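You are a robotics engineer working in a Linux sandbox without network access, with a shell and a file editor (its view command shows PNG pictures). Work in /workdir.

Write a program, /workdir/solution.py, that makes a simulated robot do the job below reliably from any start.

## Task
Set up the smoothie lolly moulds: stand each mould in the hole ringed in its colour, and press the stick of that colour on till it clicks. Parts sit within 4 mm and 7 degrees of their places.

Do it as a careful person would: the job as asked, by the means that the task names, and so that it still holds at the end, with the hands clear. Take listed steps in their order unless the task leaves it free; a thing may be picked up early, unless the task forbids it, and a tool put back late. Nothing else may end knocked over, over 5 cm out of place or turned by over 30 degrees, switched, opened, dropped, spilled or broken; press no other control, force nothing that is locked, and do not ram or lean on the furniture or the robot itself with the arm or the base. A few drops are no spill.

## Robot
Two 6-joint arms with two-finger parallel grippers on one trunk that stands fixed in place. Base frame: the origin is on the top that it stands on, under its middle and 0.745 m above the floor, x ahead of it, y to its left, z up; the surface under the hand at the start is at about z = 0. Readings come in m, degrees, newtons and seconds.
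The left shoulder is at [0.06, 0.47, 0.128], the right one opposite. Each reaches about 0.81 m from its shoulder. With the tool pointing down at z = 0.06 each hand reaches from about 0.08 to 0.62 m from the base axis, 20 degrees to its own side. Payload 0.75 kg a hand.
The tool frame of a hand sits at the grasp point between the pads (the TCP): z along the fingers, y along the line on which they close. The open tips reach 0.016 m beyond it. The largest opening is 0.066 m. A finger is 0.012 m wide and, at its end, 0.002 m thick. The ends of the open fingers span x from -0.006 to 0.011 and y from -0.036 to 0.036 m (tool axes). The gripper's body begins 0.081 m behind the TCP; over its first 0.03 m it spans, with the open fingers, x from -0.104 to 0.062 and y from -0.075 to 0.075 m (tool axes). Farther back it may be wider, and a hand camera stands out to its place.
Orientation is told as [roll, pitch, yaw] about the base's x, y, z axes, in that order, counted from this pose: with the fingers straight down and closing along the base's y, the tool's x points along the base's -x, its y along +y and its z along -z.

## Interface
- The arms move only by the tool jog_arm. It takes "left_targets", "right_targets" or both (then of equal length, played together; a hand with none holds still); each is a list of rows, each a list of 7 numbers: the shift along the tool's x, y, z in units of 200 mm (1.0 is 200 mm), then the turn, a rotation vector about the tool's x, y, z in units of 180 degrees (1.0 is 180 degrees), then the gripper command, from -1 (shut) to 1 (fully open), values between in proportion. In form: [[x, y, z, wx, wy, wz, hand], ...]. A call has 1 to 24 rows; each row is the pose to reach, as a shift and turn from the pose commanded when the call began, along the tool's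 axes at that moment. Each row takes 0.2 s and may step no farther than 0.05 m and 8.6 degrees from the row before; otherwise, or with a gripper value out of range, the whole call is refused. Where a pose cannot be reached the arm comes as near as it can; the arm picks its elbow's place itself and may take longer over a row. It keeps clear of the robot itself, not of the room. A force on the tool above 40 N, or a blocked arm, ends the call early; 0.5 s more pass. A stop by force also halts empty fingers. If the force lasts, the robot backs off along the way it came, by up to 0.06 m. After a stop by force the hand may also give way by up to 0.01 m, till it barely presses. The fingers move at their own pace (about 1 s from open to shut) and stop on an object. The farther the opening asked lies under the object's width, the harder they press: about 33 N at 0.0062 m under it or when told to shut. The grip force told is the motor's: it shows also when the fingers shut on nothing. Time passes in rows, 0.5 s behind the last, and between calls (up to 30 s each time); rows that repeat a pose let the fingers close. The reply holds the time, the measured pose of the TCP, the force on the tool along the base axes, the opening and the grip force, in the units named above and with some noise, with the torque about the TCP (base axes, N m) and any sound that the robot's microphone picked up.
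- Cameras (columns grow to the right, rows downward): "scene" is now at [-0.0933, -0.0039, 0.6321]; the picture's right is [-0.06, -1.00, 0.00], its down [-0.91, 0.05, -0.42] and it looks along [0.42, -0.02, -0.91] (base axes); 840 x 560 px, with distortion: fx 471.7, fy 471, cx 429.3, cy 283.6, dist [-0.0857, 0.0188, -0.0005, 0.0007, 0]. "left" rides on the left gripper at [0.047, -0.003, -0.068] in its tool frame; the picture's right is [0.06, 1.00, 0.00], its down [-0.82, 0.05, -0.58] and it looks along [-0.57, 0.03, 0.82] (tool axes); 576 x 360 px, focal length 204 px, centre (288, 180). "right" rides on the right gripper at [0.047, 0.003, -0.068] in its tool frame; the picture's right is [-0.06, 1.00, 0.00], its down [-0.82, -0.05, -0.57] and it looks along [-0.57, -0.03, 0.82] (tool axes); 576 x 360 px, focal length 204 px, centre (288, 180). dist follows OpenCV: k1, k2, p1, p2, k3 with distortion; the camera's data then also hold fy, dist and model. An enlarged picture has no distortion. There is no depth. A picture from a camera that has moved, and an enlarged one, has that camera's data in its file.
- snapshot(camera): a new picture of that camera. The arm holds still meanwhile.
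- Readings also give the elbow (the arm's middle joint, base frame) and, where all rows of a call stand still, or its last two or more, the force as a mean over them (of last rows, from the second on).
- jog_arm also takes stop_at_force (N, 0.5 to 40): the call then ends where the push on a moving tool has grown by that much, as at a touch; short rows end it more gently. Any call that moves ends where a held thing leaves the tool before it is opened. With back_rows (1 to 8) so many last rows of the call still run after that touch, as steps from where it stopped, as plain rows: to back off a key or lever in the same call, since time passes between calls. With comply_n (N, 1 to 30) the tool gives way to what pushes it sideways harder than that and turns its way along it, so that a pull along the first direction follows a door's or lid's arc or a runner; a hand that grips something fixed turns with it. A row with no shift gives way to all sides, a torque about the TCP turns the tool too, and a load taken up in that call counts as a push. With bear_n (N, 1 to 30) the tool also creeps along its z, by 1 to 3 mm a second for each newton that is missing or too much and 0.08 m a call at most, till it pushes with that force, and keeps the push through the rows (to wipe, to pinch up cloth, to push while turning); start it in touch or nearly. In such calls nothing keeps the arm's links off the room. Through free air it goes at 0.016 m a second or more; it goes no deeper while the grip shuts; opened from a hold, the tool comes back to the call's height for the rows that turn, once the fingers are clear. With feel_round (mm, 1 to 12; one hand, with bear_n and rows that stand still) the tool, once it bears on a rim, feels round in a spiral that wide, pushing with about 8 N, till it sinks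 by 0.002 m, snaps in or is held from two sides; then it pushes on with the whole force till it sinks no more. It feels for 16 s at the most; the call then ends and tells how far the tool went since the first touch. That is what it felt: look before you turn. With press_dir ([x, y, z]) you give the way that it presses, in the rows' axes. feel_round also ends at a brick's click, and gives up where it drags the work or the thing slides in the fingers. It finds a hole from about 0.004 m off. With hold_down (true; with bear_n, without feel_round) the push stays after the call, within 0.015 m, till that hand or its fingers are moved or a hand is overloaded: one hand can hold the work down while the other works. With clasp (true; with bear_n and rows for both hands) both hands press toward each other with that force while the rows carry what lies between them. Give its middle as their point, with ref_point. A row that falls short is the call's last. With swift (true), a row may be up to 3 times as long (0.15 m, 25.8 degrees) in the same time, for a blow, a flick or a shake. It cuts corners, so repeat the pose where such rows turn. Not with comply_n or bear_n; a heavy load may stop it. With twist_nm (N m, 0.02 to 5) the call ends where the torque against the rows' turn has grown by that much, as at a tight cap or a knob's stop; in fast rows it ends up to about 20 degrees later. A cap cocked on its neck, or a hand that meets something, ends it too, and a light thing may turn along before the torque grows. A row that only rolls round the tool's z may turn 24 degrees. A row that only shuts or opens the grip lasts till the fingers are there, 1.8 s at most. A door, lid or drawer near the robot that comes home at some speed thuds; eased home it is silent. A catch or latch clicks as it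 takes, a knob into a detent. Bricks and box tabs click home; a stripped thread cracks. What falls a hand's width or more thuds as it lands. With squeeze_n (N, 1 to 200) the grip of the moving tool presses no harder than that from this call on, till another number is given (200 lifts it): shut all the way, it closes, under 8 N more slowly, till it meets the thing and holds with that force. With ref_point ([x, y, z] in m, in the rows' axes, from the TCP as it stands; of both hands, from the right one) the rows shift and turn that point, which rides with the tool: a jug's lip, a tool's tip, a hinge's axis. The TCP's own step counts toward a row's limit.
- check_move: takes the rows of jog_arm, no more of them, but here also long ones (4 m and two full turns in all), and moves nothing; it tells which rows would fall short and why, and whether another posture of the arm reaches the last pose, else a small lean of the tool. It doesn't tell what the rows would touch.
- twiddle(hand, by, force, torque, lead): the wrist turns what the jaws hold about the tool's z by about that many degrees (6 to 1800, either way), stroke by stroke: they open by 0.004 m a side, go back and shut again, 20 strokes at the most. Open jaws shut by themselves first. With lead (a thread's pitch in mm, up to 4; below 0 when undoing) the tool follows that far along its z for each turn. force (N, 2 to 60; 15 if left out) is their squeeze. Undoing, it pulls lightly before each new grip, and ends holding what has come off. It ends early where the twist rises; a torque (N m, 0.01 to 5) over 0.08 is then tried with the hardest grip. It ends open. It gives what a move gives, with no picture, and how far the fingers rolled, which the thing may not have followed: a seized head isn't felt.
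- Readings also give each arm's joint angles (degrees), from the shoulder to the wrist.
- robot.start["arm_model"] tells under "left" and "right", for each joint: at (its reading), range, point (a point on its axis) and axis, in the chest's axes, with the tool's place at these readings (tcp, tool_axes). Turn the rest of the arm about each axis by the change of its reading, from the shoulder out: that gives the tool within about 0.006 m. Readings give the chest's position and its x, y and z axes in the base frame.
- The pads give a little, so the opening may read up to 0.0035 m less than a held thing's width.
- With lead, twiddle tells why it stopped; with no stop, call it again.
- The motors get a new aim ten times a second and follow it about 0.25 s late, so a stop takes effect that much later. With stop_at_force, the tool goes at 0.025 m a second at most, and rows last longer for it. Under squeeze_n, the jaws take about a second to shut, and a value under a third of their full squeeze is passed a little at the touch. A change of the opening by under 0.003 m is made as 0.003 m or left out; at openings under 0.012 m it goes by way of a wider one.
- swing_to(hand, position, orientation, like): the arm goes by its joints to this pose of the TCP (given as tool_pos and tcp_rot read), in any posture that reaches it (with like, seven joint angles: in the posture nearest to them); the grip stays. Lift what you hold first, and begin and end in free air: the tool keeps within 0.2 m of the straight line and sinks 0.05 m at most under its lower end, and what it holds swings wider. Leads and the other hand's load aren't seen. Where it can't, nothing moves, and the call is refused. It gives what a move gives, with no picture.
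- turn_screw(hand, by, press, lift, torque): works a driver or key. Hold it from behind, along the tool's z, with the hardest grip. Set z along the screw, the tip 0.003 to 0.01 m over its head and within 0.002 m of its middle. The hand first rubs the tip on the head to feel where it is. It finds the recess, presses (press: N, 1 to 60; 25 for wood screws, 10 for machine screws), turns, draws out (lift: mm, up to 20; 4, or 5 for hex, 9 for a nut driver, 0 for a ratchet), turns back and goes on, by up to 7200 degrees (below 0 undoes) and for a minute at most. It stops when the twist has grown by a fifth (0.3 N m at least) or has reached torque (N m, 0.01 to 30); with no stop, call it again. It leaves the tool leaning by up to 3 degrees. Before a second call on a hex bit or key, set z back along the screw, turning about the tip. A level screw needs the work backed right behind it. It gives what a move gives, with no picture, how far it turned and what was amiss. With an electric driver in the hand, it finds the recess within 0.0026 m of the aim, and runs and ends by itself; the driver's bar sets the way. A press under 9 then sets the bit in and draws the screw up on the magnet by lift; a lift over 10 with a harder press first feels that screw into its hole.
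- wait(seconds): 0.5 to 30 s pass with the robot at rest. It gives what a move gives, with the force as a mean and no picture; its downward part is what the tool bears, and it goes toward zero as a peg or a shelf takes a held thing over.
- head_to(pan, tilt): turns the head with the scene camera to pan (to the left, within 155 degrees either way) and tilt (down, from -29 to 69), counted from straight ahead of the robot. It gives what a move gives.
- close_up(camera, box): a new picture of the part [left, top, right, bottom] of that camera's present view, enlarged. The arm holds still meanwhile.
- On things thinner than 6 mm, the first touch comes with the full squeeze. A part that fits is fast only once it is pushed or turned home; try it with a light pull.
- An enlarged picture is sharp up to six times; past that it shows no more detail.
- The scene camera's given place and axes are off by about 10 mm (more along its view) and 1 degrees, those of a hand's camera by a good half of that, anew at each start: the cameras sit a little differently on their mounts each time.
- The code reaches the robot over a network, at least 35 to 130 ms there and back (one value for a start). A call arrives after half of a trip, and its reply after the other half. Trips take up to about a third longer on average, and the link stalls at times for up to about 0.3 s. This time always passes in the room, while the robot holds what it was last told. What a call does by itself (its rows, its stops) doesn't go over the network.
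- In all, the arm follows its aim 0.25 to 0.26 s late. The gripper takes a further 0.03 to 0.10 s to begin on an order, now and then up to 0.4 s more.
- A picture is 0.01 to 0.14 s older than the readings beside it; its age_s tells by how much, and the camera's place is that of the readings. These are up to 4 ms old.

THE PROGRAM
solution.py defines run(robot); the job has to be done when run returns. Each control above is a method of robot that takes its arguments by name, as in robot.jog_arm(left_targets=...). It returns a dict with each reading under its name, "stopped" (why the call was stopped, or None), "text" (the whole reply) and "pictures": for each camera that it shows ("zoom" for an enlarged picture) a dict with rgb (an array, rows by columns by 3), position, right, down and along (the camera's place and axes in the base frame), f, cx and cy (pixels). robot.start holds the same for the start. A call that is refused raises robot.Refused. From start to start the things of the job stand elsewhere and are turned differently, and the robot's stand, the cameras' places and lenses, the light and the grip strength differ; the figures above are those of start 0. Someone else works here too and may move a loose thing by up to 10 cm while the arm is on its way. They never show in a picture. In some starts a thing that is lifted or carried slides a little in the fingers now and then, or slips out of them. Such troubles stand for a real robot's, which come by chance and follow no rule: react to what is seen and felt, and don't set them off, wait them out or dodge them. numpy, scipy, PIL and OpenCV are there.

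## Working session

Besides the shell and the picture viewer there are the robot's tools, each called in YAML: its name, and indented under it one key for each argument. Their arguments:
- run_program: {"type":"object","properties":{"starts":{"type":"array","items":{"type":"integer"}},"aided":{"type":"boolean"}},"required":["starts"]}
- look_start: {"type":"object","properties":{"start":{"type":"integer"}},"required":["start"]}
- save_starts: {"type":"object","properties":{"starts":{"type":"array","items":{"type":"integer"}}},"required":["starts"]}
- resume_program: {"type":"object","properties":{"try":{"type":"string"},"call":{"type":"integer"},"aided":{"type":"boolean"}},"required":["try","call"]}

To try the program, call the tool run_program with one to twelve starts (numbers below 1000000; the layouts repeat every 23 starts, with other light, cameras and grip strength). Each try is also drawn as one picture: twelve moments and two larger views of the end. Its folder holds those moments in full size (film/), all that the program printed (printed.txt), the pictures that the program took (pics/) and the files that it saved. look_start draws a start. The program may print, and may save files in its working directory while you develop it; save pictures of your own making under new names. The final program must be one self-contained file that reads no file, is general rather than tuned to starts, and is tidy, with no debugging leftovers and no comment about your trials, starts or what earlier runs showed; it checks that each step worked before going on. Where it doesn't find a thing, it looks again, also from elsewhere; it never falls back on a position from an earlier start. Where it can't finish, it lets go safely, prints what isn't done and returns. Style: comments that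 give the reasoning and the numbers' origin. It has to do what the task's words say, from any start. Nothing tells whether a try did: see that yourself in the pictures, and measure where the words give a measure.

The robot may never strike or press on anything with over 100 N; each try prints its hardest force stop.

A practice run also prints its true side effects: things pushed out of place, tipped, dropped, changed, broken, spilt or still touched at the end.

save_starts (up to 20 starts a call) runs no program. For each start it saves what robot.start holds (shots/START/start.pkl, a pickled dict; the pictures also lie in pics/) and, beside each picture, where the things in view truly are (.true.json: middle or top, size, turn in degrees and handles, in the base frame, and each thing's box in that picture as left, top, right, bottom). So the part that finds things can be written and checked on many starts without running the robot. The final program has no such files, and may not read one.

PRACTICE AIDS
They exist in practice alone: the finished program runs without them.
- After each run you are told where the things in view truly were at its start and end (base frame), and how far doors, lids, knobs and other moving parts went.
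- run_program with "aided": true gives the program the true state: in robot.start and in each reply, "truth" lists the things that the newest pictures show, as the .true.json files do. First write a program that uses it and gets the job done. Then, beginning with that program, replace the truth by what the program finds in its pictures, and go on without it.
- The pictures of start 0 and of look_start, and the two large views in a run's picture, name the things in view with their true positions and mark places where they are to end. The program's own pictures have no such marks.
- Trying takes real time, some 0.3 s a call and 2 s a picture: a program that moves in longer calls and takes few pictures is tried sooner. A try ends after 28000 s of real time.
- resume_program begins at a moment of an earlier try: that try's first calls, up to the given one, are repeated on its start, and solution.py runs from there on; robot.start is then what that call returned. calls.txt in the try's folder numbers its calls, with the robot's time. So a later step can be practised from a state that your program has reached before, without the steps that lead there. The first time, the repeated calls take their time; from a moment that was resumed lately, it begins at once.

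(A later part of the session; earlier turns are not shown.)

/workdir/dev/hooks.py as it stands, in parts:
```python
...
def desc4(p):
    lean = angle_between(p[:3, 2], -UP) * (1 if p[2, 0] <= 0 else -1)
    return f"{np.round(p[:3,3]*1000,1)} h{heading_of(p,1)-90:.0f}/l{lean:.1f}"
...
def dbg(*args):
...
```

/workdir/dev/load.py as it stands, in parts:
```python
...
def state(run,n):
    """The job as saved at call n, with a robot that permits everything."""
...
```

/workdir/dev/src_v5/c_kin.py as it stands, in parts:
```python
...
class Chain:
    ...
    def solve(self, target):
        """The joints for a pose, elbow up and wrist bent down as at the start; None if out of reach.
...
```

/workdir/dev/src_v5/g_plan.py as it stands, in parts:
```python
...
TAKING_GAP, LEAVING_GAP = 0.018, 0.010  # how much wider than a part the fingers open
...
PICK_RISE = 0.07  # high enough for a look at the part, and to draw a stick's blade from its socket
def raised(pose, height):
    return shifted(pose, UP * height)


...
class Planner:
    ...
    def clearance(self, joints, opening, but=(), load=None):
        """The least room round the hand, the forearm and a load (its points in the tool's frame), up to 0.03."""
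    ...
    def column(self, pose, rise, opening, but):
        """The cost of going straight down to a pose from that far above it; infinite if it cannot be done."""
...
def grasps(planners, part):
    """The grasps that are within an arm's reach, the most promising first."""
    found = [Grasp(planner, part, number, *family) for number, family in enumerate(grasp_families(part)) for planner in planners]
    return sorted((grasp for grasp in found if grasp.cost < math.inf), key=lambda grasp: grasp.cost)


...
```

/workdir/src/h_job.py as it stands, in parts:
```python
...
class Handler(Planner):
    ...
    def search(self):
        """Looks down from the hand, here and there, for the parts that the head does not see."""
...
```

run_program:
  starts: [2012,2013,2014,2015,2016,2017,2018,2019,2020,2021,2022,2023]

```text
start 2012: the program ran to its end; ended at 556 s after 395 calls; force stops 0; side effects: none; picture: runs/028_start2012/film.png
truly, at the start (base frame, m): red lolly mould middle [0.383, -0.113, 0.055], turned 6.0 degrees; orange lolly mould middle [0.124, 0.108, 0.043], turned -115.0 degrees; yellow lolly mould middle [0.311, 0.072, 0.055], turned -121.0 degrees; green lolly mould middle [0.415, 0.176, 0.055], turned 171.0 degrees; blue lolly mould middle [0.199, 0.046, 0.055], turned 95.0 degrees; purple lolly mould middle [0.331, 0.174, 0.055], turned -69.0 degrees; red lolly stick middle [0.296, -0.385, 0.076], turned -102.0 degrees; orange lolly stick middle [0.371, -0.385, 0.076], turned -79.0 degrees; yellow lolly stick middle [0.221, -0.305, 0.076], turned -86.0 degrees; green lolly stick middle [0.221, -0.385, 0.076], turned -93.0 degrees; blue lolly stick middle [0.296, -0.305, 0.076], turned -100.0 degrees; purple lolly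 stick middle [0.371, -0.305, 0.076], turned -77.0 degrees; lolly stand middle [0.276, -0.13, 0.037], turned -90.0 degrees; grey drying board middle [0.296, -0.13, 0.039], turned -90.0 degrees; lolly leaflet middle [0.565, -0.089, 0.133], turned -89.0 degrees
truly, at the end (base frame, m): red lolly mould middle [0.243, -0.061, 0.061], turned 16.0 degrees; orange lolly mould middle [0.243, -0.13, 0.061], turned -82.0 degrees; yellow lolly mould middle [0.243, -0.197, 0.061], turned -136.0 degrees; green lolly mould middle [0.311, -0.062, 0.061], turned 157.0 degrees; blue lolly mould middle [0.311, -0.129, 0.061], turned 13.0 degrees; purple lolly mould middle [0.31, -0.197, 0.061], turned 165.0 degrees; red lolly stick middle [0.243, -0.061, 0.097], turned -90.0 degrees; orange lolly stick middle [0.243, -0.13, 0.097], turned -90.0 degrees; yellow lolly stick middle [0.243, -0.197, 0.097], turned -90.0 degrees; green lolly stick middle [0.311, -0.062, 0.097], turned -90.0 degrees; blue lolly stick middle [0.311, -0.129, 0.097], turned -91.0 degrees; purple lolly stick middle [0.31, -0.197, 0.097], turned -90.0 degrees; green towel middle [0.361, -0.668, 0.021], its own corners [[0.401, -0.757, 0.001], [0.326, -0.755, 0.004], [0.271, -0.726, 0.003], [0.399, -0.592, 0.002]], 21% lying open; grey drying board middle [0.296, -0.13, 0.039], turned -90.0 degrees; lolly stand middle [0.276, -0.13, 0.037], turned -90.0 degrees
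All six moulds stand in their holes, with their sticks clicked on.

start 2013: the program ran to its end; ended at 544 s after 380 calls; force stops 0; side effects: none; picture: runs/028_start2013/film.png
truly, at the start (base frame, m): red lolly mould middle [0.41, 0.001, 0.055], turned 145.0 degrees; orange lolly mould middle [0.146, 0.198, 0.043], turned -179.0 degrees; yellow lolly mould middle [0.391, -0.137, 0.055], turned -141.0 degrees; green lolly mould middle [0.418, 0.213, 0.055], turned -4.0 degrees; blue lolly mould middle [0.275, 0.129, 0.055], turned -115.0 degrees; purple lolly mould middle [0.33, 0.293, 0.018], turned -10.0 degrees; red lolly stick middle [0.296, -0.335, 0.076], turned -102.0 degrees; orange lolly stick middle [0.371, -0.335, 0.076], turned -79.0 degrees; yellow lolly stick middle [0.221, -0.255, 0.076], turned -86.0 degrees; green lolly stick middle [0.221, -0.335, 0.076], turned -93.0 degrees; blue lolly stick middle [0.296, -0.255, 0.076], turned -100.0 degrees; purple lolly stick middle [0.371, -0.255, 0.076], turned -77.0 degrees; lolly stand middle [0.276, -0.08, 0.037], turned -90.0 degrees; grey drying board middle [0.296, -0.08, 0.039], turned -90.0 degrees; lolly leaflet middle [0.574, -0.061, 0.133], turned -88.0 degrees; green towel middle [0.361, -0.618, 0.021], its own corners [[0.401, -0.707, 0.001], [0.326, -0.705, 0.004], [0.271, -0.676, 0.003], [0.399, -0.542, 0.002]], 21% lying open
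truly, at the end (base frame, m): red lolly mould middle [0.243, -0.011, 0.061], turned 127.0 degrees; orange lolly mould middle [0.242, -0.08, 0.061], turned 178.0 degrees; yellow lolly mould middle [0.243, -0.148, 0.061], turned -140.0 degrees; green lolly mould middle [0.31, -0.012, 0.061], turned -33.0 degrees; blue lolly mould middle [0.31, -0.08, 0.061], turned -121.0 degrees; purple lolly mould middle [0.311, -0.147, 0.061], turned -165.0 degrees; red lolly stick middle [0.243, -0.011, 0.097], turned -90.0 degrees; orange lolly stick middle [0.242, -0.08, 0.097], turned -90.0 degrees; yellow lolly stick middle [0.243, -0.148, 0.097], turned -90.0 degrees; green lolly stick middle [0.31, -0.012, 0.097], turned -90.0 degrees; blue lolly stick middle [0.31, -0.08, 0.097], turned -90.0 degrees; purple lolly stick middle [0.311, -0.147, 0.097], turned -90.0 degrees; green towel middle [0.361, -0.618, 0.021], its own corners [[0.401, -0.707, 0.001], [0.326, -0.705, 0.004], [0.271, -0.676, 0.003], [0.399, -0.542, 0.002]], 21% lying open
All six moulds stand in their holes, with their sticks clicked on.

start 2014: the program ran to its end; ended at 568 s after 394 calls; force stops 0; side effects: none; picture: runs/028_start2014/film.png
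truly, at the start (base frame, m): red lolly mould middle [0.351, 0.123, 0.055], turned 160.0 degrees; orange lolly mould middle [0.174, 0.24, 0.055], turned 117.0 degrees; yellow lolly mould middle [0.4, 0.028, 0.055], turned 140.0 degrees; green lolly mould middle [0.387, 0.327, 0.018], turned 12.0 degrees; blue lolly mould middle [0.249, 0.142, 0.055], turned -9.0 degrees; purple lolly mould middle [0.319, 0.309, 0.043], turned -94.0 degrees; red lolly stick middle [0.296, -0.285, 0.076], turned -102.0 degrees; orange lolly stick middle [0.371, -0.285, 0.076], turned -79.0 degrees; yellow lolly stick middle [0.221, -0.205, 0.076], turned -86.0 degrees; green lolly stick middle [0.221, -0.285, 0.076], turned -93.0 degrees; blue lolly stick middle [0.296, -0.205, 0.076], turned -100.0 degrees; purple lolly stick middle [0.371, -0.205, 0.076], turned -77.0 degrees; lolly stand middle [0.276, -0.03, 0.037], turned -90.0 degrees; grey drying board middle [0.296, -0.03, 0.039], turned -90.0 degrees; lolly leaflet middle [0.549, 0.008, 0.133], turned -91.0 degrees; green towel middle [0.361, -0.568, 0.021], its own corners [[0.402, -0.656, 0.001], [0.326, -0.655, 0.004], [0.271, -0.626, 0.003], [0.399, -0.492, 0.002]], 21% lying open
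truly, at the end (base frame, m): red lolly mould middle [0.243, 0.039, 0.061], turned 162.0 degrees; orange lolly mould middle [0.243, -0.029, 0.061], turned 134.0 degrees; yellow lolly mould middle [0.243, -0.098, 0.061], turned 154.0 degrees; green lolly mould middle [0.31, 0.039, 0.061], turned 129.0 degrees; blue lolly mould middle [0.311, -0.029, 0.061], turned -9.0 degrees; purple lolly mould middle [0.311, -0.097, 0.061], turned -133.0 degrees; red lolly stick middle [0.243, 0.039, 0.097], turned -91.0 degrees; orange lolly stick middle [0.243, -0.029, 0.097], turned -91.0 degrees; yellow lolly stick middle [0.243, -0.098, 0.097], turned -90.0 degrees; green lolly stick middle [0.31, 0.039, 0.097], turned -90.0 degrees; blue lolly stick middle [0.311, -0.029, 0.097], turned -90.0 degrees; purple lolly stick middle [0.311, -0.097, 0.097], turned -90.0 degrees; green towel middle [0.361, -0.568, 0.021], its own corners [[0.402, -0.656, 0.001], [0.326, -0.655, 0.004], [0.271, -0.626, 0.003], [0.399, -0.492, 0.002]], 21% lying open
All six moulds stand in their holes, with their sticks clicked on.

start 2015: the program ran to its end; ended at 564 s after 421 calls; force stops 0; side effects: none; picture: runs/028_start2015/film.png
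truly, at the start (base frame, m): red lolly mould middle [0.284, 0.157, 0.055], turned 165.0 degrees; orange lolly mould middle [0.156, 0.295, 0.043], turned -165.0 degrees; yellow lolly mould middle [0.35, -0.021, 0.055], turned -31.0 degrees; green lolly mould middle [0.395, 0.291, 0.043], turned 145.0 degrees; blue lolly mould middle [0.171, 0.17, 0.055], turned 22.0 degrees; purple lolly mould middle [0.305, 0.309, 0.043], turned -151.0 degrees; red lolly stick middle [0.246, -0.285, 0.076], turned -102.0 degrees; orange lolly stick middle [0.321, -0.285, 0.076], turned -79.0 degrees; yellow lolly stick middle [0.171, -0.205, 0.076], turned -86.0 degrees; green lolly stick middle [0.171, -0.285, 0.076], turned -93.0 degrees; blue lolly stick middle [0.246, -0.205, 0.076], turned -100.0 degrees; purple lolly stick middle [0.321, -0.205, 0.076], turned -77.0 degrees; lolly stand middle [0.226, -0.03, 0.037], turned -90.0 degrees; lolly leaflet middle [0.516, -0.037, 0.133], turned -94.0 degrees; grey drying board middle [0.246, -0.03, 0.039], turned -90.0 degrees
truly, at the end (base frame, m): red lolly mould middle [0.192, 0.038, 0.061], turned 78.0 degrees; orange lolly mould middle [0.193, -0.029, 0.061], turned -162.0 degrees; yellow lolly mould middle [0.192, -0.098, 0.061], turned 41.0 degrees; green lolly mould middle [0.261, 0.039, 0.061], turned 115.0 degrees; blue lolly mould middle [0.261, -0.029, 0.061], turned 36.0 degrees; purple lolly mould middle [0.261, -0.097, 0.061], turned 133.0 degrees; red lolly stick middle [0.192, 0.038, 0.097], turned -91.0 degrees; orange lolly stick middle [0.193, -0.029, 0.097], turned -90.0 degrees; yellow lolly stick middle [0.192, -0.098, 0.097], turned -91.0 degrees; green lolly stick middle [0.261, 0.039, 0.097],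 turned -90.0 degrees; blue lolly stick middle [0.261, -0.029, 0.097], turned -90.0 degrees; purple lolly stick middle [0.261, -0.097, 0.097], turned -89.0 degrees; green towel middle [0.311, -0.568, 0.021], its own corners [[0.352, -0.656, 0.001], [0.276, -0.655, 0.004], [0.221, -0.626, 0.003], [0.349, -0.492, 0.002]], 21% lying open
All six moulds stand in their holes, with their sticks clicked on.

start 2016: the program ran to its end; ended at 585 s after 438 calls; force stops 0; side effects: none; picture: runs/028_start2016/film.png
truly, at the start (base frame, m): red lolly mould middle [0.362, 0.117, 0.055], turned -10.0 degrees; orange lolly mould middle [0.172, 0.33, 0.018], turned 5.0 degrees; yellow lolly mould middle [0.345, -0.011, 0.055], turned 55.0 degrees; green lolly mould middle [0.363, 0.214, 0.055], turned 102.0 degrees; blue lolly mould middle [0.18, 0.178, 0.055], turned -123.0 degrees; purple lolly mould middle [0.281, 0.195, 0.055], turned 88.0 degrees; red lolly stick middle [0.246, -0.285, 0.076], turned -102.0 degrees; orange lolly stick middle [0.321, -0.285, 0.076], turned -79.0 degrees; yellow lolly stick middle [0.171, -0.205, 0.076], turned -86.0 degrees; green lolly stick middle [0.171, -0.285, 0.076], turned -93.0 degrees; blue lolly stick middle [0.246, -0.205, 0.076], turned -100.0 degrees; purple lolly stick middle [0.321, -0.205, 0.076], turned -77.0 degrees; lolly leaflet middle [0.512, 0.087, 0.133], turned -90.0 degrees; lolly stand middle [0.226, -0.03, 0.037], turned -90.0 degrees; grey drying board middle [0.246, -0.03, 0.039], turned -90.0 degrees
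truly, at the end (base frame, m): red lolly mould middle [0.192, 0.038, 0.061], turned -97.0 degrees; orange lolly mould middle [0.192, -0.03, 0.061], turned 151.0 degrees; yellow lolly mould middle [0.192, -0.098, 0.061], turned 87.0 degrees; green lolly mould middle [0.26, 0.038, 0.061], turned 88.0 degrees; blue lolly mould middle [0.26, -0.029, 0.061], turned -136.0 degrees; purple lolly mould middle [0.26, -0.098, 0.061], turned 58.0 degrees; red lolly stick middle [0.192, 0.038, 0.097], turned -91.0 degrees; orange lolly stick middle [0.192, -0.03, 0.097], turned -90.0 degrees; yellow lolly stick middle [0.192, -0.098, 0.097], turned -90.0 degrees; green lolly stick middle [0.26, 0.038, 0.097], turned -91.0 degrees; blue lolly stick middle [0.26, -0.029, 0.097], turned -90.0 degrees; purple lolly stick middle [0.26, -0.098, 0.097], turned -91.0 degrees; green towel middle [0.311, -0.568, 0.021], its own corners [[0.351, -0.657, 0.001], [0.276, -0.655, 0.004], [0.221, -0.626, 0.003], [0.349, -0.492, 0.002]], 21% lying open
All six moulds stand in their holes, with their sticks clicked on.

start 2017: the program ran to its end; ended at 717 s after 478 calls; force stops 0; side effects: none; picture: runs/028_start2017/film.png
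truly, at the start (base frame, m): red lolly mould middle [0.355, 0.085, 0.055], turned 87.0 degrees; orange lolly mould middle [0.181, 0.391, 0.018], turned -8.0 degrees; yellow lolly mould middle [0.355, 0.004, 0.055], turned -36.0 degrees; green lolly mould middle [0.317, 0.255, 0.055], turned -173.0 degrees; blue lolly mould middle [0.062, 0.194, 0.018], turned 91.0 degrees; purple lolly mould middle [0.39, 0.344, 0.043], turned 92.0 degrees; red lolly stick middle [0.246, -0.235, 0.076], turned -102.0 degrees; orange lolly stick middle [0.321, -0.235, 0.076], turned -79.0 degrees; yellow lolly stick middle [0.171, -0.155, 0.076], turned -86.0 degrees; green lolly stick middle [0.171, -0.235, 0.076], turned -93.0 degrees; blue lolly stick middle [0.246, -0.155, 0.076], turned -100.0 degrees; purple lolly stick middle [0.321, -0.155, 0.076], turned -77.0 degrees; green towel middle [0.311, -0.518, 0.021], its own corners [[0.351, -0.607, 0.001], [0.276, -0.605, 0.004], [0.221, -0.576, 0.003], [0.349, -0.442, 0.002]], 21% lying open; lolly stand middle [0.226, 0.02, 0.037], turned -90.0 degrees; lolly leaflet middle [0.511, 0.0, 0.133], turned -89.0 degrees; grey drying board middle [0.246, 0.02, 0.039], turned -90.0 degrees
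truly, at the end (base frame, m): red lolly mould middle [0.193, 0.088, 0.061], turned 53.0 degrees; orange lolly mould middle [0.191, 0.021, 0.061], turned 135.0 degrees; yellow lolly mould middle [0.191, -0.048, 0.061], turned 40.0 degrees; green lolly mould middle [0.261, 0.089, 0.061], turned 162.0 degrees; blue lolly mould middle [0.26, 0.021, 0.061], turned 150.0 degrees; purple lolly mould middle [0.26, -0.047, 0.061], turned 19.0 degrees; red lolly stick middle [0.192, 0.088, 0.097], turned -90.0 degrees; orange lolly stick middle [0.191, 0.021, 0.097], turned -90.0 degrees; yellow lolly stick middle [0.191, -0.048, 0.097], turned -90.0 degrees; green lolly stick middle [0.261, 0.089, 0.097], turned -90.0 degrees; blue lolly stick middle [0.26, 0.021, 0.097], turned -90.0 degrees; purple lolly stick middle [0.26, -0.047, 0.097], turned -90.0 degrees; green towel middle [0.311, -0.518, 0.021], its own corners [[0.351, -0.607, 0.001], [0.276, -0.605, 0.004], [0.221, -0.576, 0.003], [0.349, -0.442, 0.002]], 21% lying open
All six moulds stand in their holes, with their sticks clicked on.

start 2018: the program ran to its end; ended at 540 s after 399 calls; force stops 0; side effects: none; picture: runs/028_start2018/film.png
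truly, at the start (base frame, m): red lolly mould middle [0.317, 0.237, 0.055], turned -1.0 degrees; orange lolly mould middle [0.283, 0.404, 0.043], turned -24.0 degrees; yellow lolly mould middle [0.403, 0.11, 0.055], turned 40.0 degrees; green lolly mould middle [0.364, 0.299, 0.055], turned 75.0 degrees; blue lolly mould middle [0.196, 0.264, 0.055], turned -104.0 degrees; purple lolly mould middle [0.448, 0.343, 0.043], turned 141.0 degrees; red lolly stick middle [0.296, -0.185, 0.076], turned -102.0 degrees; orange lolly stick middle [0.371, -0.185, 0.076], turned -79.0 degrees; yellow lolly stick middle [0.221, -0.105, 0.076], turned -86.0 degrees; green lolly stick middle [0.221, -0.185, 0.076], turned -93.0 degrees; blue lolly stick middle [0.296, -0.105, 0.076], turned -100.0 degrees; purple lolly stick middle [0.371, -0.105, 0.076], turned -77.0 degrees; lolly stand middle [0.276, 0.07, 0.037], turned -90.0 degrees; grey drying board middle [0.296, 0.07, 0.039], turned -90.0 degrees; lolly leaflet middle [0.567, 0.042, 0.133], turned -88.0 degrees
truly, at the end (base frame, m): red lolly mould middle [0.243, 0.139, 0.061], turned -7.0 degrees; orange lolly mould middle [0.243, 0.071, 0.061], turned -54.0 degrees; yellow lolly mould middle [0.243, 0.003, 0.061], turned 35.0 degrees; green lolly mould middle [0.311, 0.138, 0.061], turned 46.0 degrees; blue lolly mould middle [0.311, 0.07, 0.061], turned -107.0 degrees; purple lolly mould middle [0.311, 0.002, 0.061], turned 93.0 degrees; red lolly stick middle [0.243, 0.139, 0.097], turned -90.0 degrees; orange lolly stick middle [0.243, 0.071, 0.097], turned -90.0 degrees; yellow lolly stick middle [0.242, 0.003, 0.097], turned -90.0 degrees; green lolly stick middle [0.311, 0.138, 0.097], turned -90.0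 degrees; blue lolly stick middle [0.311, 0.07, 0.097], turned -90.0 degrees; purple lolly stick middle [0.311, 0.002, 0.097], turned -90.0 degrees; green towel middle [0.361, -0.468, 0.021], its own corners [[0.402, -0.556, 0.001], [0.326, -0.555, 0.004], [0.271, -0.526, 0.003], [0.399, -0.392, 0.002]], 21% lying open
All six moulds stand in their holes, with their sticks clicked on.

start 2019: the program ran to its end; ended at 683 s after 493 calls; force stops 0; side effects: none; picture: runs/028_start2019/film.png
truly, at the start (base frame, m): red lolly mould middle [0.344, 0.145, 0.055], turned 112.0 degrees; orange lolly mould middle [0.224, 0.431, 0.018], turned 6.0 degrees; yellow lolly mould middle [0.301, 0.232, 0.055], turned -146.0 degrees; green lolly mould middle [0.302, 0.369, 0.055], turned 141.0 degrees; blue lolly mould middle [0.173, 0.277, 0.055], turned 66.0 degrees; purple lolly mould middle [0.441, 0.333, 0.018], turned 64.0 degrees; red lolly stick middle [0.246, -0.185, 0.076], turned -102.0 degrees; orange lolly stick middle [0.321, -0.185, 0.076], turned -79.0 degrees; yellow lolly stick middle [0.171, -0.105, 0.076], turned -86.0 degrees; green lolly stick middle [0.171, -0.185, 0.076], turned -93.0 degrees; blue lolly stick middle [0.246, -0.105, 0.076], turned -100.0 degrees; purple lolly stick middle [0.321, -0.105, 0.076], turned -77.0 degrees; lolly stand middle [0.226, 0.07, 0.037], turned -90.0 degrees; lolly leaflet middle [0.517, 0.098, 0.133], turned -94.0 degrees; grey drying board middle [0.246, 0.07, 0.039], turned -90.0 degrees
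truly, at the end (base frame, m): red lolly mould middle [0.192, 0.138, 0.061], turned 111.0 degrees; orange lolly mould middle [0.192, 0.071, 0.061], turned 136.0 degrees; yellow lolly mould middle [0.192, 0.002, 0.061], turned 105.0 degrees; green lolly mould middle [0.26, 0.138, 0.061], turned 115.0 degrees; blue lolly mould middle [0.26, 0.07, 0.061], turned 62.0 degrees; purple lolly mould middle [0.261, 0.003, 0.061], turned -105.0 degrees; red lolly stick middle [0.192, 0.138, 0.097], turned -91.0 degrees; orange lolly stick middle [0.192, 0.071, 0.097], turned -90.0 degrees; yellow lolly stick middle [0.192, 0.002, 0.097], turned -90.0 degrees; green lolly stick middle [0.26, 0.138, 0.097], turned -91.0 degrees; blue lolly stick middle [0.26, 0.07, 0.097], turned -90.0 degrees; purple lolly stick middle [0.261, 0.003, 0.097], turned -90.0 degrees; green towel middle [0.311, -0.468, 0.021], its own corners [[0.351, -0.557, 0.001], [0.276, -0.555, 0.004], [0.221, -0.526, 0.003], [0.349, -0.392, 0.002]], 21% lying open
All six moulds stand in their holes, with their sticks clicked on.

start 2020: the program ran to its end; ended at 537 s after 386 calls; force stops 0; side effects: none; picture: runs/028_start2020/film.png
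truly, at the start (base frame, m): red lolly mould middle [0.401, -0.04, 0.055], turned -145.0 degrees; orange lolly mould middle [0.183, 0.162, 0.055], turned 32.0 degrees; yellow lolly mould middle [0.344, 0.072, 0.055], turned 49.0 degrees; green lolly mould middle [0.419, 0.266, 0.043], turned -145.0 degrees; blue lolly mould middle [0.17, 0.084, 0.055], turned -22.0 degrees; purple lolly mould middle [0.306, 0.253, 0.043], turned 72.0 degrees; red lolly stick middle [0.296, -0.335, 0.076], turned -102.0 degrees; orange lolly stick middle [0.371, -0.335, 0.076], turned -79.0 degrees; yellow lolly stick middle [0.221, -0.255, 0.076], turned -86.0 degrees; green lolly stick middle [0.221, -0.335, 0.076], turned -93.0 degrees; blue lolly stick middle [0.296, -0.255, 0.076], turned -100.0 degrees; purple lolly stick middle [0.371, -0.255, 0.076], turned -77.0 degrees; lolly stand middle [0.276, -0.08, 0.037], turned -90.0 degrees; grey drying board middle [0.296, -0.08, 0.039], turned -90.0 degrees; lolly leaflet middle [0.549, -0.034, 0.133], turned -89.0 degrees
truly, at the end (base frame, m): red lolly mould middle [0.243, -0.011, 0.061], turned -122.0 degrees; orange lolly mould middle [0.242, -0.08, 0.061], turned 17.0 degrees; yellow lolly mould middle [0.243, -0.147, 0.061], turned 48.0 degrees; green lolly mould middle [0.31, -0.011, 0.061], turned -169.0 degrees; blue lolly mould middle [0.31, -0.08, 0.061], turned -2.0 degrees; purple lolly mould middle [0.31, -0.149, 0.061], turned 14.0 degrees; red lolly stick middle [0.243, -0.011, 0.097], turned -91.0 degrees; orange lolly stick middle [0.242, -0.08, 0.097], turned -90.0 degrees; yellow lolly stick middle [0.243, -0.147, 0.097], turned -90.0 degrees; green lolly stick middle [0.31, -0.011, 0.097], turned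 -90.0 degrees; blue lolly stick middle [0.31, -0.08, 0.097], turned -91.0 degrees; purple lolly stick middle [0.31, -0.149, 0.097], turned -90.0 degrees; green towel middle [0.361, -0.618, 0.021], its own corners [[0.402, -0.706, 0.001], [0.326, -0.705, 0.004], [0.271, -0.676, 0.003], [0.399, -0.542, 0.002]], 21% lying open
All six moulds stand in their holes, with their sticks clicked on.

start 2021: the program ran to its end; ended at 600 s after 441 calls; force stops 0; side effects: none; picture: runs/028_start2021/film.png
truly, at the start (base frame, m): red lolly mould middle [0.341, 0.078, 0.055], turned -169.0 degrees; orange lolly mould middle [0.105, 0.352, 0.043], turned 88.0 degrees; yellow lolly mould middle [0.348, -0.02, 0.055], turned 136.0 degrees; green lolly mould middle [0.382, 0.353, 0.043], turned -57.0 degrees; blue lolly mould middle [0.19, 0.191, 0.055], turned -123.0 degrees; purple lolly mould middle [0.36, 0.25, 0.055], turned -118.0 degrees; red lolly stick middle [0.246, -0.235, 0.076], turned -102.0 degrees; orange lolly stick middle [0.321, -0.235, 0.076], turned -79.0 degrees; yellow lolly stick middle [0.171, -0.155, 0.076], turned -86.0 degrees; green lolly stick middle [0.171, -0.235, 0.076], turned -93.0 degrees; blue lolly stick middle [0.246, -0.155, 0.076], turned -100.0 degrees; purple lolly stick middle [0.321, -0.155, 0.076], turned -77.0 degrees; green towel middle [0.311, -0.518, 0.021], its own corners [[0.351, -0.607, 0.001], [0.276, -0.605, 0.004], [0.221, -0.576, 0.003], [0.349, -0.442, 0.002]], 21% lying open; lolly stand middle [0.226, 0.02, 0.037], turned -90.0 degrees; grey drying board middle [0.246, 0.02, 0.039], turned -90.0 degrees; lolly leaflet middle [0.504, -0.059, 0.133], turned -91.0 degrees
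truly, at the end (base frame, m): red lolly mould middle [0.192, 0.088, 0.061], turned 120.0 degrees; orange lolly mould middle [0.193, 0.02, 0.061], turned 177.0 degrees; yellow lolly mould middle [0.192, -0.048, 0.061], turned -153.0 degrees; green lolly mould middle [0.261, 0.088, 0.061], turned -102.0 degrees; blue lolly mould middle [0.26, 0.02, 0.061], turned -122.0 degrees; purple lolly mould middle [0.26, -0.048, 0.061], turned -175.0 degrees; red lolly stick middle [0.192, 0.088, 0.097], turned -90.0 degrees; orange lolly stick middle [0.193, 0.02, 0.097], turned -90.0 degrees; yellow lolly stick middle [0.192, -0.048, 0.097], turned -90.0 degrees; green lolly stick middle [0.261, 0.088, 0.097], turned -90.0 degrees; blue lolly stick middle [0.26, 0.02, 0.097], turned -89.0 degrees; purple lolly stick middle [0.26, -0.048, 0.097], turned -90.0 degrees; green towel middle [0.311, -0.518, 0.021], its own corners [[0.351, -0.607, 0.001], [0.276, -0.605, 0.004], [0.221, -0.576, 0.003], [0.349, -0.442, 0.002]], 21% lying open
the left arm cannot reach that way
All six moulds stand in their holes, with their sticks clicked on.

start 2022: the program ran to its end; ended at 526 s after 391 calls; force stops 0; side effects: none; picture: runs/028_start2022/film.png
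truly, at the start (base frame, m): red lolly mould middle [0.367, 0.154, 0.055], turned -130.0 degrees; orange lolly mould middle [0.073, 0.248, 0.043], turned 123.0 degrees; yellow lolly mould middle [0.275, 0.16, 0.055], turned -117.0 degrees; green lolly mould middle [0.263, 0.232, 0.055], turned -107.0 degrees; blue lolly mould middle [0.154, 0.131, 0.055], turned 47.0 degrees; purple lolly mould middle [0.376, 0.301, 0.043], turned -159.0 degrees; red lolly stick middle [0.246, -0.285, 0.076], turned -102.0 degrees; orange lolly stick middle [0.321, -0.285, 0.076], turned -79.0 degrees; yellow lolly stick middle [0.171, -0.205, 0.076], turned -86.0 degrees; green lolly stick middle [0.171, -0.285, 0.076], turned -93.0 degrees; blue lolly stick middle [0.246, -0.205, 0.076], turned -100.0 degrees; purple lolly stick middle [0.321, -0.205, 0.076], turned -77.0 degrees; lolly leaflet middle [0.518, -0.004, 0.133], turned -87.0 degrees; lolly stand middle [0.226, -0.03, 0.037], turned -90.0 degrees; grey drying board middle [0.246, -0.03, 0.039], turned -90.0 degrees
truly, at the end (base frame, m): red lolly mould middle [0.192, 0.039, 0.061], turned 135.0 degrees; orange lolly mould middle [0.191, -0.03, 0.061], turned 135.0 degrees; yellow lolly mould middle [0.192, -0.098, 0.061], turned 166.0 degrees; green lolly mould middle [0.261, 0.039, 0.061], turned -138.0 degrees; blue lolly mould middle [0.261, -0.029, 0.061], turned 101.0 degrees; purple lolly mould middle [0.261, -0.098, 0.061], turned 140.0 degrees; red lolly stick middle [0.192, 0.039, 0.097], turned -94.0 degrees; orange lolly stick middle [0.191, -0.03, 0.097], turned -91.0 degrees; yellow lolly stick middle [0.192, -0.098, 0.097], turned -90.0 degrees; green lolly stick middle [0.261, 0.039, 0.097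], turned -91.0 degrees; blue lolly stick middle [0.261, -0.029, 0.097], turned -90.0 degrees; purple lolly stick middle [0.261, -0.098, 0.097], turned -90.0 degrees; green towel middle [0.311, -0.568, 0.021], its own corners [[0.352, -0.656, 0.001], [0.276, -0.655, 0.004], [0.221, -0.626, 0.003], [0.349, -0.492, 0.002]], 21% lying open
All six moulds stand in their holes, with their sticks clicked on.

start 2023: the program ran to its end; ended at 608 s after 408 calls; force stops 0; side effects: none; picture: runs/028_start2023/film.png
truly, at the start (base frame, m): red lolly mould middle [0.299, 0.149, 0.055], turned 127.0 degrees; orange lolly mould middle [0.184, 0.204, 0.055], turned 115.0 degrees; yellow lolly mould middle [0.339, 0.065, 0.055], turned 36.0 degrees; green lolly mould middle [0.344, 0.35, 0.018], turned 15.0 degrees; blue lolly mould middle [0.048, 0.17, 0.018], turned -100.0 degrees; purple lolly mould middle [0.295, 0.304, 0.043], turned -150.0 degrees; red lolly stick middle [0.246, -0.285, 0.076], turned -102.0 degrees; orange lolly stick middle [0.321, -0.285, 0.076], turned -79.0 degrees; yellow lolly stick middle [0.171, -0.205, 0.076], turned -86.0 degrees; green lolly stick middle [0.171, -0.285, 0.076], turned -93.0 degrees; blue lolly stick middle [0.246, -0.205, 0.076], turned -100.0 degrees; purple lolly stick middle [0.321, -0.205, 0.076], turned -77.0 degrees; lolly leaflet middle [0.499, 0.01, 0.133], turned -88.0 degrees; lolly stand middle [0.226, -0.03, 0.037], turned -90.0 degrees; grey drying board middle [0.246, -0.03, 0.039], turned -90.0 degrees
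truly, at the end (base frame, m): red lolly mould middle [0.192, 0.038, 0.061], turned 34.0 degrees; orange lolly mould middle [0.193, -0.029, 0.061], turned 20.0 degrees; yellow lolly mould middle [0.192, -0.097, 0.061], turned 53.0 degrees; green lolly mould middle [0.26, 0.039, 0.061], turned 118.0 degrees; blue lolly mould middle [0.259, -0.03, 0.061], turned -135.0 degrees; purple lolly mould middle [0.261, -0.097, 0.061], turned 135.0 degrees; red lolly stick middle [0.192, 0.038, 0.097], turned -91.0 degrees; orange lolly stick middle [0.193, -0.029, 0.097], turned -91.0 degrees; yellow lolly stick middle [0.192, -0.097, 0.097], turned -90.0 degrees; green lolly stick middle [0.26, 0.039, 0.097], turned -90.0 degrees; blue lolly stick middle [0.259, -0.03, 0.097], turned -91.0 degrees; purple lolly stick middle [0.261, -0.097, 0.097], turned -90.0 degrees; green towel middle [0.311, -0.568, 0.021], its own corners [[0.352, -0.656, 0.001], [0.276, -0.655, 0.004], [0.221, -0.626, 0.003], [0.349, -0.492, 0.002]], 21% lying open
All six moulds stand in their holes, with their sticks clicked on.
```

```bash
cd /workdir; grep -n -B12 -A3 SETBACK runs/028_start2021/dbg.txt | cut -c1-150; grep -E "carry" runs/028_start2021/dbg.txt | cut -c1-130 | head -9; grep -h EVENT runs/028*/dbg.txt | cut -c1-200; grep -A16 "carry red-stick" runs/028_start2022/dbg.txt | cut -c1-150
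cat > dev/stats.py <<'E'
import glob,re,collections,sys,numpy as np
rows=collections.defaultdict(list); pr=collections.Counter(); costs=[]
for d in sorted(glob.glob(f'/workdir/runs/0{sys.argv[1]}_start*')):
    for l in open(d+'/dbg.txt'):
        m=re.search(r'\[(\d+) p\d+\] (spot|hold|goal|confirm|locate|stand|sight) (\S+).*? q(\S+) n(\d+)',l)
        if m and int(m[5])>0: rows[m[2]].append((float(m[4]),int(m[5]),d[-4:],int(m[1]),m[3]))
        m=re.search(r'\[(\d+) p\d+\] hold (\S+) q(\S+) n\d+ d\[([^\]]*)\]',l)
        if m and np.linalg.norm(np.array(m[4].split(),float))>4: print('slide',d[-4:],m[1],m[2],m[3],m[4])
        m=re.search(r'pressed (\d+) \[[^\]]*\] (.*)',l)
        if m: pr[m[1],m[2]]+=1
        m=re.search(r'carry (\S+) (\w+) (\S+)',l)
        if m: costs.append((float(m[3]),d[-4:],m[1]))
        if re.search('SETBACK|EVENT|Error',l): print(d[-4:],l.strip()[:140])
for k,v in rows.items(): print(k,sorted(v)[:3])
print(dict(pr)); print(sorted(costs)[-5:])
E
python3 dev/stats.py 28
```

```text
75-[137 p54] at grasp [ 0.5 -0.9  0.4]
76-[138 p54] gripped 0.0362 18.9
77-[140 p55] hold yellow-mould q0.92 n181 d[ 0.3  0.6 -0.8] tilt1.2 [ 2.5  0.1 -5.8] h54/l-12.4
78-[142 p56] hold yellow-mould q0.94 n183 d[-0.   0.1 -0.1] tilt0.5 [ 2.5  0.1 -5.7] h54/l-12.3
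79-[142 p56] goal stand q0.99 n115 d[ 0.  -0.   0.3] tilt0.0
80-[145 p56] over goal [-0.2  0.3  1.7]
81-[147 p57] hold yellow-mould q0.99 n159 d[ 0.  -0.1  0.1] tilt0.3 [ 2.5  0.1 -5.9] h54/l-12.5
82-[147 p57] goal stand q1.00 n103 d[ 0.1 -0.1  0.2] tilt0.1
83-[151 p57] set down [-0.1  0.9 -0.7]
84-[154 p58] spot yellow-mould q0.91 n127 d[-0.5 -0.6  0. ] tilt0.5
85-[169 p58] carry orange-mould left 15.71 [102.3 354.6  81.5] h-240/l12.0 [195.3  22.5 104. ] h1/l180.0
86-[173 p59] spot orange-mould q0.95 n141 d[0.8 0.7 0.2] tilt0.1
87:[173 p59] SETBACK the left arm cannot reach that way
88-[179 p61] stand q1.00 n423 [ 0. -0. -0.]
89-[180 p62] confirm purple-mould q1.00 n226 d[-0.7 -0.1  0.1] tilt0.4
90-[181 p63] confirm blue-mould q1.00 n226 d[-0.6  0.   0.2] tilt1.0
[54 p34] carry purple-mould left 0.2383 [360.6 252.2  93.9] h-45/l12.0 [264.2 -44.6 104. ] h1/l180.0
[80 p40] carry blue-mould left 0.006209 [192.2 191.   92.1] h-60/l0.0 [263.3  23.4 104. ] h1/l180.0
[105 p46] carry green-mould left 0.006166 [383.  357.1  80.2] h-15/l0.0 [262.4  91.4 104. ] h1/l180.0
[129 p52] carry yellow-mould right 0.2351 [352.8 -13.2  92.7] h60/l12.0 [196.2 -45.5 104. ] h1/l180.0
[169 p58] carry orange-mould left 15.71 [102.3 354.6  81.5] h-240/l12.0 [195.3  22.5 104. ] h1/l180.0
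[205 p73] carry orange-mould left 17.15 [102.3 354.5  81.6] h-240/l12.0 [195.3  22.5 104. ] h1/l180.0
[237 p79] carry red-mould left 0.2348 [344.9  80.2  92.2] h-60/l12.0 [194.4  90.5 104. ] h1/l180.0
[268 p85] carry green-stick right 1.358 [ 177.9 -230.5  107.6] h-269/l24.0 [261.9  90.9 104.2] h1/l180.0
[300 p91] carry blue-stick right 0.3236 [ 252.2 -149.4  106.9] h83/l12.0 [262.4  23.5 104.3] h1/l180.0
[302 p88] carry red-stick right 3.437 [ 245.  -276.2  107.9] h80/l36.0 [189.5  43.8 104.2] h0/l180.0
[305 p89] spot red-stick q0.98 n64 d[-0.6  0.3 -0.4] tilt0.4
[307 p90] spot red-stick q0.98 n113 d[-0.2 -0.1  0.1] tilt0.5
[312 p90] at grasp [-0.   0.3  0. ]
[313 p90] gripped 0.0109 23.1
[315 p91] hold red-stick q0.93 n128 d[ 0.1 -0.1  0.3] tilt2.8 [17.5  0.  18.5] h86/l-38.2
[317 p92] hold red-stick q0.77 n105 d[-0.  -0.   0.2] tilt0.6 [17.4  0.  18.4] h86/l-37.6
[317 p92] goal red-mould q1.00 n62 d[ 1.  -0.3  0. ] tilt0.2
[321 p92] over goal [-0.7 -1.2 -0.6]
[323 p93] hold red-stick q0.71 n76 d[0.  0.  0.2] tilt0.6 [17.3  0.  18.2] h86/l-37.3
[323 p93] goal red-mould q0.94 n92 d[ 0.6  0.5 -0.4] tilt0.2
[327 p93] entered [-1.  -0.1  5. ]
[328 p93] pressed 6 [1.4 1.3 1. ] {'snap'}
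[332 p94] spot red-lolly q1.00 n82 d[2.5 2.  0.4] tilt0.5
[332 p94] carry orange-stick right 1.766 [ 318.9 -275.8  107.6] h-254/l24.0 [189.4 -24.2 104.3] h0/l180.0
[334 p95] spot orange-stick q0.91 n70 d[-1.   0.1 -1.1] tilt0.8
[336 p96] spot orange-stick q0.91 n105 d[-0.2 -0.1  0.3] tilt1.2
slide 2013 228 green-stick 0.66 -0.   0.4 -7.2
slide 2013 305 red-stick 0.80  0.1 -0.1 -4.8
slide 2017 225 orange-mould 0.95   0.2   0.1 -11.1
slide 2017 429 orange-stick 0.76 -0.1  0.8 -4. 
slide 2017 454 yellow-stick 0.87  0.   0.5 -5.9
slide 2019 142 purple-mould 0.81 -2.  -0.5 -3.9
2021 [173 p59] SETBACK the left arm cannot reach that way
locate [(0.73, 171, '2017', 19, 'blue-mould'), (0.76, 124, '2019', 19, 'purple-mould'), (0.76, 133, '2014', 21, 'green-mould')]
sight [(0.81, 65, '2019', 52, 'right'), (0.85, 67, '2020', 20, 'left'), (0.88, 99, '2013', 41, 'right')]
spot [(0.69, 59, '2021', 271, 'green-stick'), (0.71, 173, '2019', 157, 'purple-mould'), (0.72, 56, '2012', 276, 'purple-stick')]
hold [(0.6, 50, '2019', 474, 'yellow-stick'), (0.63, 57, '2018', 355, 'orange-stick'), (0.64, 63, '2018', 329, 'red-stick')]
goal [(0.5, 1, '2022', 257, 'blue-mould'), (0.69, 59, '2013', 194, 'stand'), (0.71, 15, '2023', 283, 'blue-mould')]
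confirm [(0.69, 107, '2012', 394, 'orange-lolly'), (0.86, 137, '2020', 383, 'green-lolly'), (0.88, 127, '2020', 386, 'red-lolly')]
{('6', "{'snap'}"): 67, ('6', 'set()'): 5, ('10', "{'snap'}"): 5}
[(5.595, '2021', 'red-stick'), (8.131, '2019', 'purple-mould'), (13.91, '2023', 'blue-mould'), (15.71, '2021', 'orange-mould'), (17.15, '2021', 'orange-mould')]
```

```bash
cd /workdir/dev; ls ../runs/028_start2021/state* | tr '\n' ' ' | sed 's/..\/runs\/028_start2021\///g'; sed -n '/carry orange-mould left 17/,/carry red-mould/p' ../runs/028_start2021/dbg.txt | cut -c1-130; python3 - <<'E'
from load import *
j=state('28_2021',154); sc=j.scene; p=sc.moulds['orange']; h=j.handlers[0]; a=h.arm
print(a.limits.T, a.chain.limits.T, a.errors)
for g in grasps(j.handlers,p):
    U=list(g.unchecked)
    for extra,pose in sorted(U,key=lambda e:e[0])[:6]:
        if extra==math.inf: continue
        ps=[a.solve(raised(pose,z)) for z in (0,0.035,0.07)]
        print(g.name[1],desc4(pose),round(extra,1),round(h.column(pose,PICK_RISE,g.width+TAKING_GAP,(p,)),1),[None if q is None else np.round(q).astype(int).tolist() for q in ps], round(h.clearance(ps[0],g.width+TAKING_GAP,(p,))*1000,1))
E
```

```text
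state105.pkl state128.pkl state154.pkl state191.pkl state237.pkl state264.pkl state300.pkl state325.pkl state351.pkl state379.pkl state406.pkl state432.pkl state441.pkl state54.pkl state80.pkl [205 p73] carry orange-mould left 17.15 [102.3 354.5  81.6] h-240/l12.0 [195.3  22.5 104. ] h1/l180.0
[209 p74] spot orange-mould q0.95 n143 d[1.  0.8 0.1] tilt0.1
[211 p75] spot orange-mould q0.98 n178 d[-0.   0.   0.2] tilt0.1
[214 p75] at grasp [0.3 0.9 1. ]
[215 p75] gripped 0.0373 19.3
[217 p76] hold orange-mould q0.91 n167 d[-0.3  0.6 -0.5] tilt1.6 [ 0.1 -0.  -4.9] h-239/l13.5
[221 p77] hold orange-mould q0.86 n156 d[-0.3 -0.2 -0.4] tilt0.4 [-0.2 -0.  -4.4] h-239/l13.2
[221 p77] goal stand q1.00 n123 d[0.  0.4 0.5] tilt0.1
[223 p77] over goal [0.3 0.4 0.9]
[225 p78] hold orange-mould q0.96 n144 d[0.1 0.1 0.2] tilt0.7 [-0.  -0.  -4.7] h-239/l13.6
[225 p78] goal stand q1.00 n151 d[0.1 0.  0.7] tilt0.1
[234 p78] set down [ 0.6  0.6 -0.2]
[237 p79] spot orange-mould q0.94 n122 d[-0.2 -0.3  0.4] tilt0.5
[237 p79] carry red-mould left 0.2348 [344.9  80.2  92.2] h-60/l12.0 [194.4  90.5 104. ] h1/l180.0
[[ -63.5 -102.5   17.  -173.5    8.  -173.5]
 [  75.3   68.5  176.5  173.5  124.5  173.5]] [[-175. -104.    2. -175. -105. -175.]
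 [ 175.   70.  178.  175.  126.  175.]] [-1.8 -0.2  0.1  3.7  0.2 -0.6  0.   0.   0.1 -1.2  3.7  0.5  0.2 -0.1  0.   0.5 -0.1 -0.2]
1 [103.6 349.8  81.5] h-90/l12.0 0.8 inf [[64, -50, 157, 2, 62, -30], [64, -52, 151, 2, 70, -29], [64, -53, 145, 2, 78, -28]] -24.1
1 [102.9 349.9  81.5] h-105/l12.0 0.9 inf [[59, -48, 157, 6, 63, -51], [59, -51, 151, 5, 72, -49], [59, -52, 144, 5, 79, -48]] -14.7
1 [104.3 349.9  81.5] h-75/l12.0 1.0 inf [[70, -51, 158, -2, 61, -7], [70, -53, 152, -2, 70, -7], [70, -54, 145, -2, 77, -7]] -25.3
1 [102.3 350.2  81.5] h-120/l12.0 1.1 inf [[56, -45, 156, 8, 65, -70], [56, -48, 150, 8, 73, -68], [56, -50, 144, 7, 81, -66]] -21.2
1 [101.8 350.6  81.5] h-135/l12.0 1.2 inf [[55, -43, 155, 9, 67, -87], [55, -46, 149, 8, 75, -85], [55, -47, 143, 8, 83, -83]] -24.4
1 [101.4 351.1  81.5] h-150/l12.0 1.3 inf [[55, -40, 153, 9, 68, -102], [55, -43, 148, 8, 77, -100], [55, -45, 142, 8, 84, -98]] -18.3
0 [105.9 351.1  80.9] h-30/l0.0 0.9 inf [[71, -39, 152, -4, 67, 40], [71, -42, 147, -4, 76, 40], [71, -44, 141, -4, 83, 40]] -5.1
0 [106.1 351.7  80.9] h-15/l0.0 0.9 inf [[71, -39, 152, -4, 67, 54], [71, -42, 147, -4, 76, 54], [71, -44, 141, -4, 83, 54]] -13.8
0 [105.4 350.5  80.9] h-45/l0.0 0.9 inf [[71, -39, 152, -4, 67, 25], [71, -42, 147, -4, 75, 25], [71, -44, 141, -4, 83, 25]] -13.1
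0 [106.2 352.4  80.9] h0/l0.0 1.0 inf [[70, -39, 152, -4, 67, 69], [70, -42, 147, -4, 76, 69], [70, -44, 141, -4, 83, 69]] -19.4
0 [104.9 350.1  80.9] h-60/l0.0 1.0 inf [[72, -39, 152, -4, 67, 10], [72, -42, 147, -4, 75, 10], [72, -44, 141, -4, 83, 10]] -15.2
0 [106.1 353.   80.9] h15/l0.0 1.1 inf [[70, -40, 153, -4, 67, 84], [70, -43, 147, -4, 76, 84], [70, -44, 141, -4, 83, 84]] -15.7
2 [104.2 350.1  82. ] h-75/l24.0 1.9 inf [[64, -64, 163, 2, 57, -14], [64, -65, 157, 2, 65, -13], [64, -65, 150, 1, 71, -13]] -39.4
2 [103.6 350.   82. ] h-90/l24.0 2.0 inf [[46, -60, 163, 15, 61, -52], [46, -62, 156, 14, 69, -49], [46, -62, 149, 14, 76, -47]] -35.5
2 [103.  350.1  82. ] h-105/l24.0 2.2 inf [[37, -54, 161, 21, 66, -78], [37, -56, 155, 20, 74, -74], [37, -57, 148, 19, 81, -71]] -26.5
2 [102.4 350.3  82. ] h-120/l24.0 2.3 inf [[35, -47, 159, 22, 69, -96], [35, -50, 153, 21, 77, -92], [35, -52, 147, 20, 84, -89]] -29.7
2 [101.9 350.7  82. ] h-135/l24.0 2.4 inf [[35, -41, 156, 21, 71, -110], [35, -44, 151, 20, 79, -107], [35, -46, 145, 20, 87, -103]] -28.7
2 [101.5 351.2  82. ] h-150/l24.0 2.4 inf [[38, -35, 154, 19, 73, -122], [38, -39, 148, 18, 81, -119], [38, -42, 143, 18, 89, -116]] -20.4
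3 [101.5 352.4  82.4] h-180/l36.0 3.9 inf [[39, -17, 146, 17, 81, -151], [39, -22, 142, 17, 90, -148], [39, -26, 138, 17, 98, -145]] -2.2
3 [101.6 351.8  82.4] h-165/l36.0 3.9 inf [[32, -22, 150, 22, 80, -145], [32, -27, 145, 21, 88, -141], [32, -30, 140, 21, 96, -137]] -12.6
3 [101.8 351.3  82.4] h-150/l36.0 3.9 inf [[26, -27, 153, 25, 78, -138], [26, -32, 149, 25, 87, -133], [26, -36, 144, 25, 94, -129]] -23.6
3 [102.1 350.9  82.4] h-135/l36.0 4.0 inf [[20, -34, 157, 29, 77, -130], [20, -39, 152, 28, 85, -125], [20, -42, 147, 28, 93, -120]] -38.7
3 [101.6 352.9  82.4] h-195/l36.0 4.1 0.5 [[46, -14, 143, 13, 83, -157], [46, -19, 139, 13, 91, -155], [46, -23, 135, 13, 99, -152]] 10.9
3 [102.6 350.5  82.4] h-120/l36.0 4.1 inf [[14, -42, 161, 32, 76, -121], [14, -47, 156, 31, 84, -115], [14, -50, 150, 30, 92, -110]] -41.4
4 [101.8 351.9  82.8] h-165/l45.0 5.2 inf [[27, -14, 149, 24, 83, -152], [27, -20, 145, 24, 92, -147], [27, -25, 141, 24, 100, -143]] -10.9
4 [101.8 352.4  82.8] h-180/l45.0 5.2 1.5 [[35, -10, 144, 19, 85, -156], [35, -16, 141, 19, 94, -153], [35, -20, 137, 20, 101, -149]] 3.1
4 [102.  351.4  82.8] h-150/l45.0 5.3 inf [[19, -19, 153, 28, 82, -147], [19, -26, 149, 28, 90, -141], [19, -30, 145, 28, 98, -137]] -21.7
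4 [102.3 351.1  82.8] h-135/l45.0 5.5 inf [[11, -26, 158, 32, 80, -142], [11, -33, 154, 31, 89, -135], [11, -37, 149, 32, 97, -130]] -41.1
4 [101.8 352.8  82.8] h-195/l45.0 5.5 0.8 [[43, -7, 141, 15, 87, -161], [43, -12, 138, 15, 96, -158], [43, -16, 134, 15, 103, -156]] 13.1
4 [102.7 350.8  82.8] h-120/l45.0 5.7 inf [[2, -35, 163, 35, 80, -135], [2, -42, 158, 34, 90, -128], [2, -46, 152, 35, 97, -122]] -53.9
```

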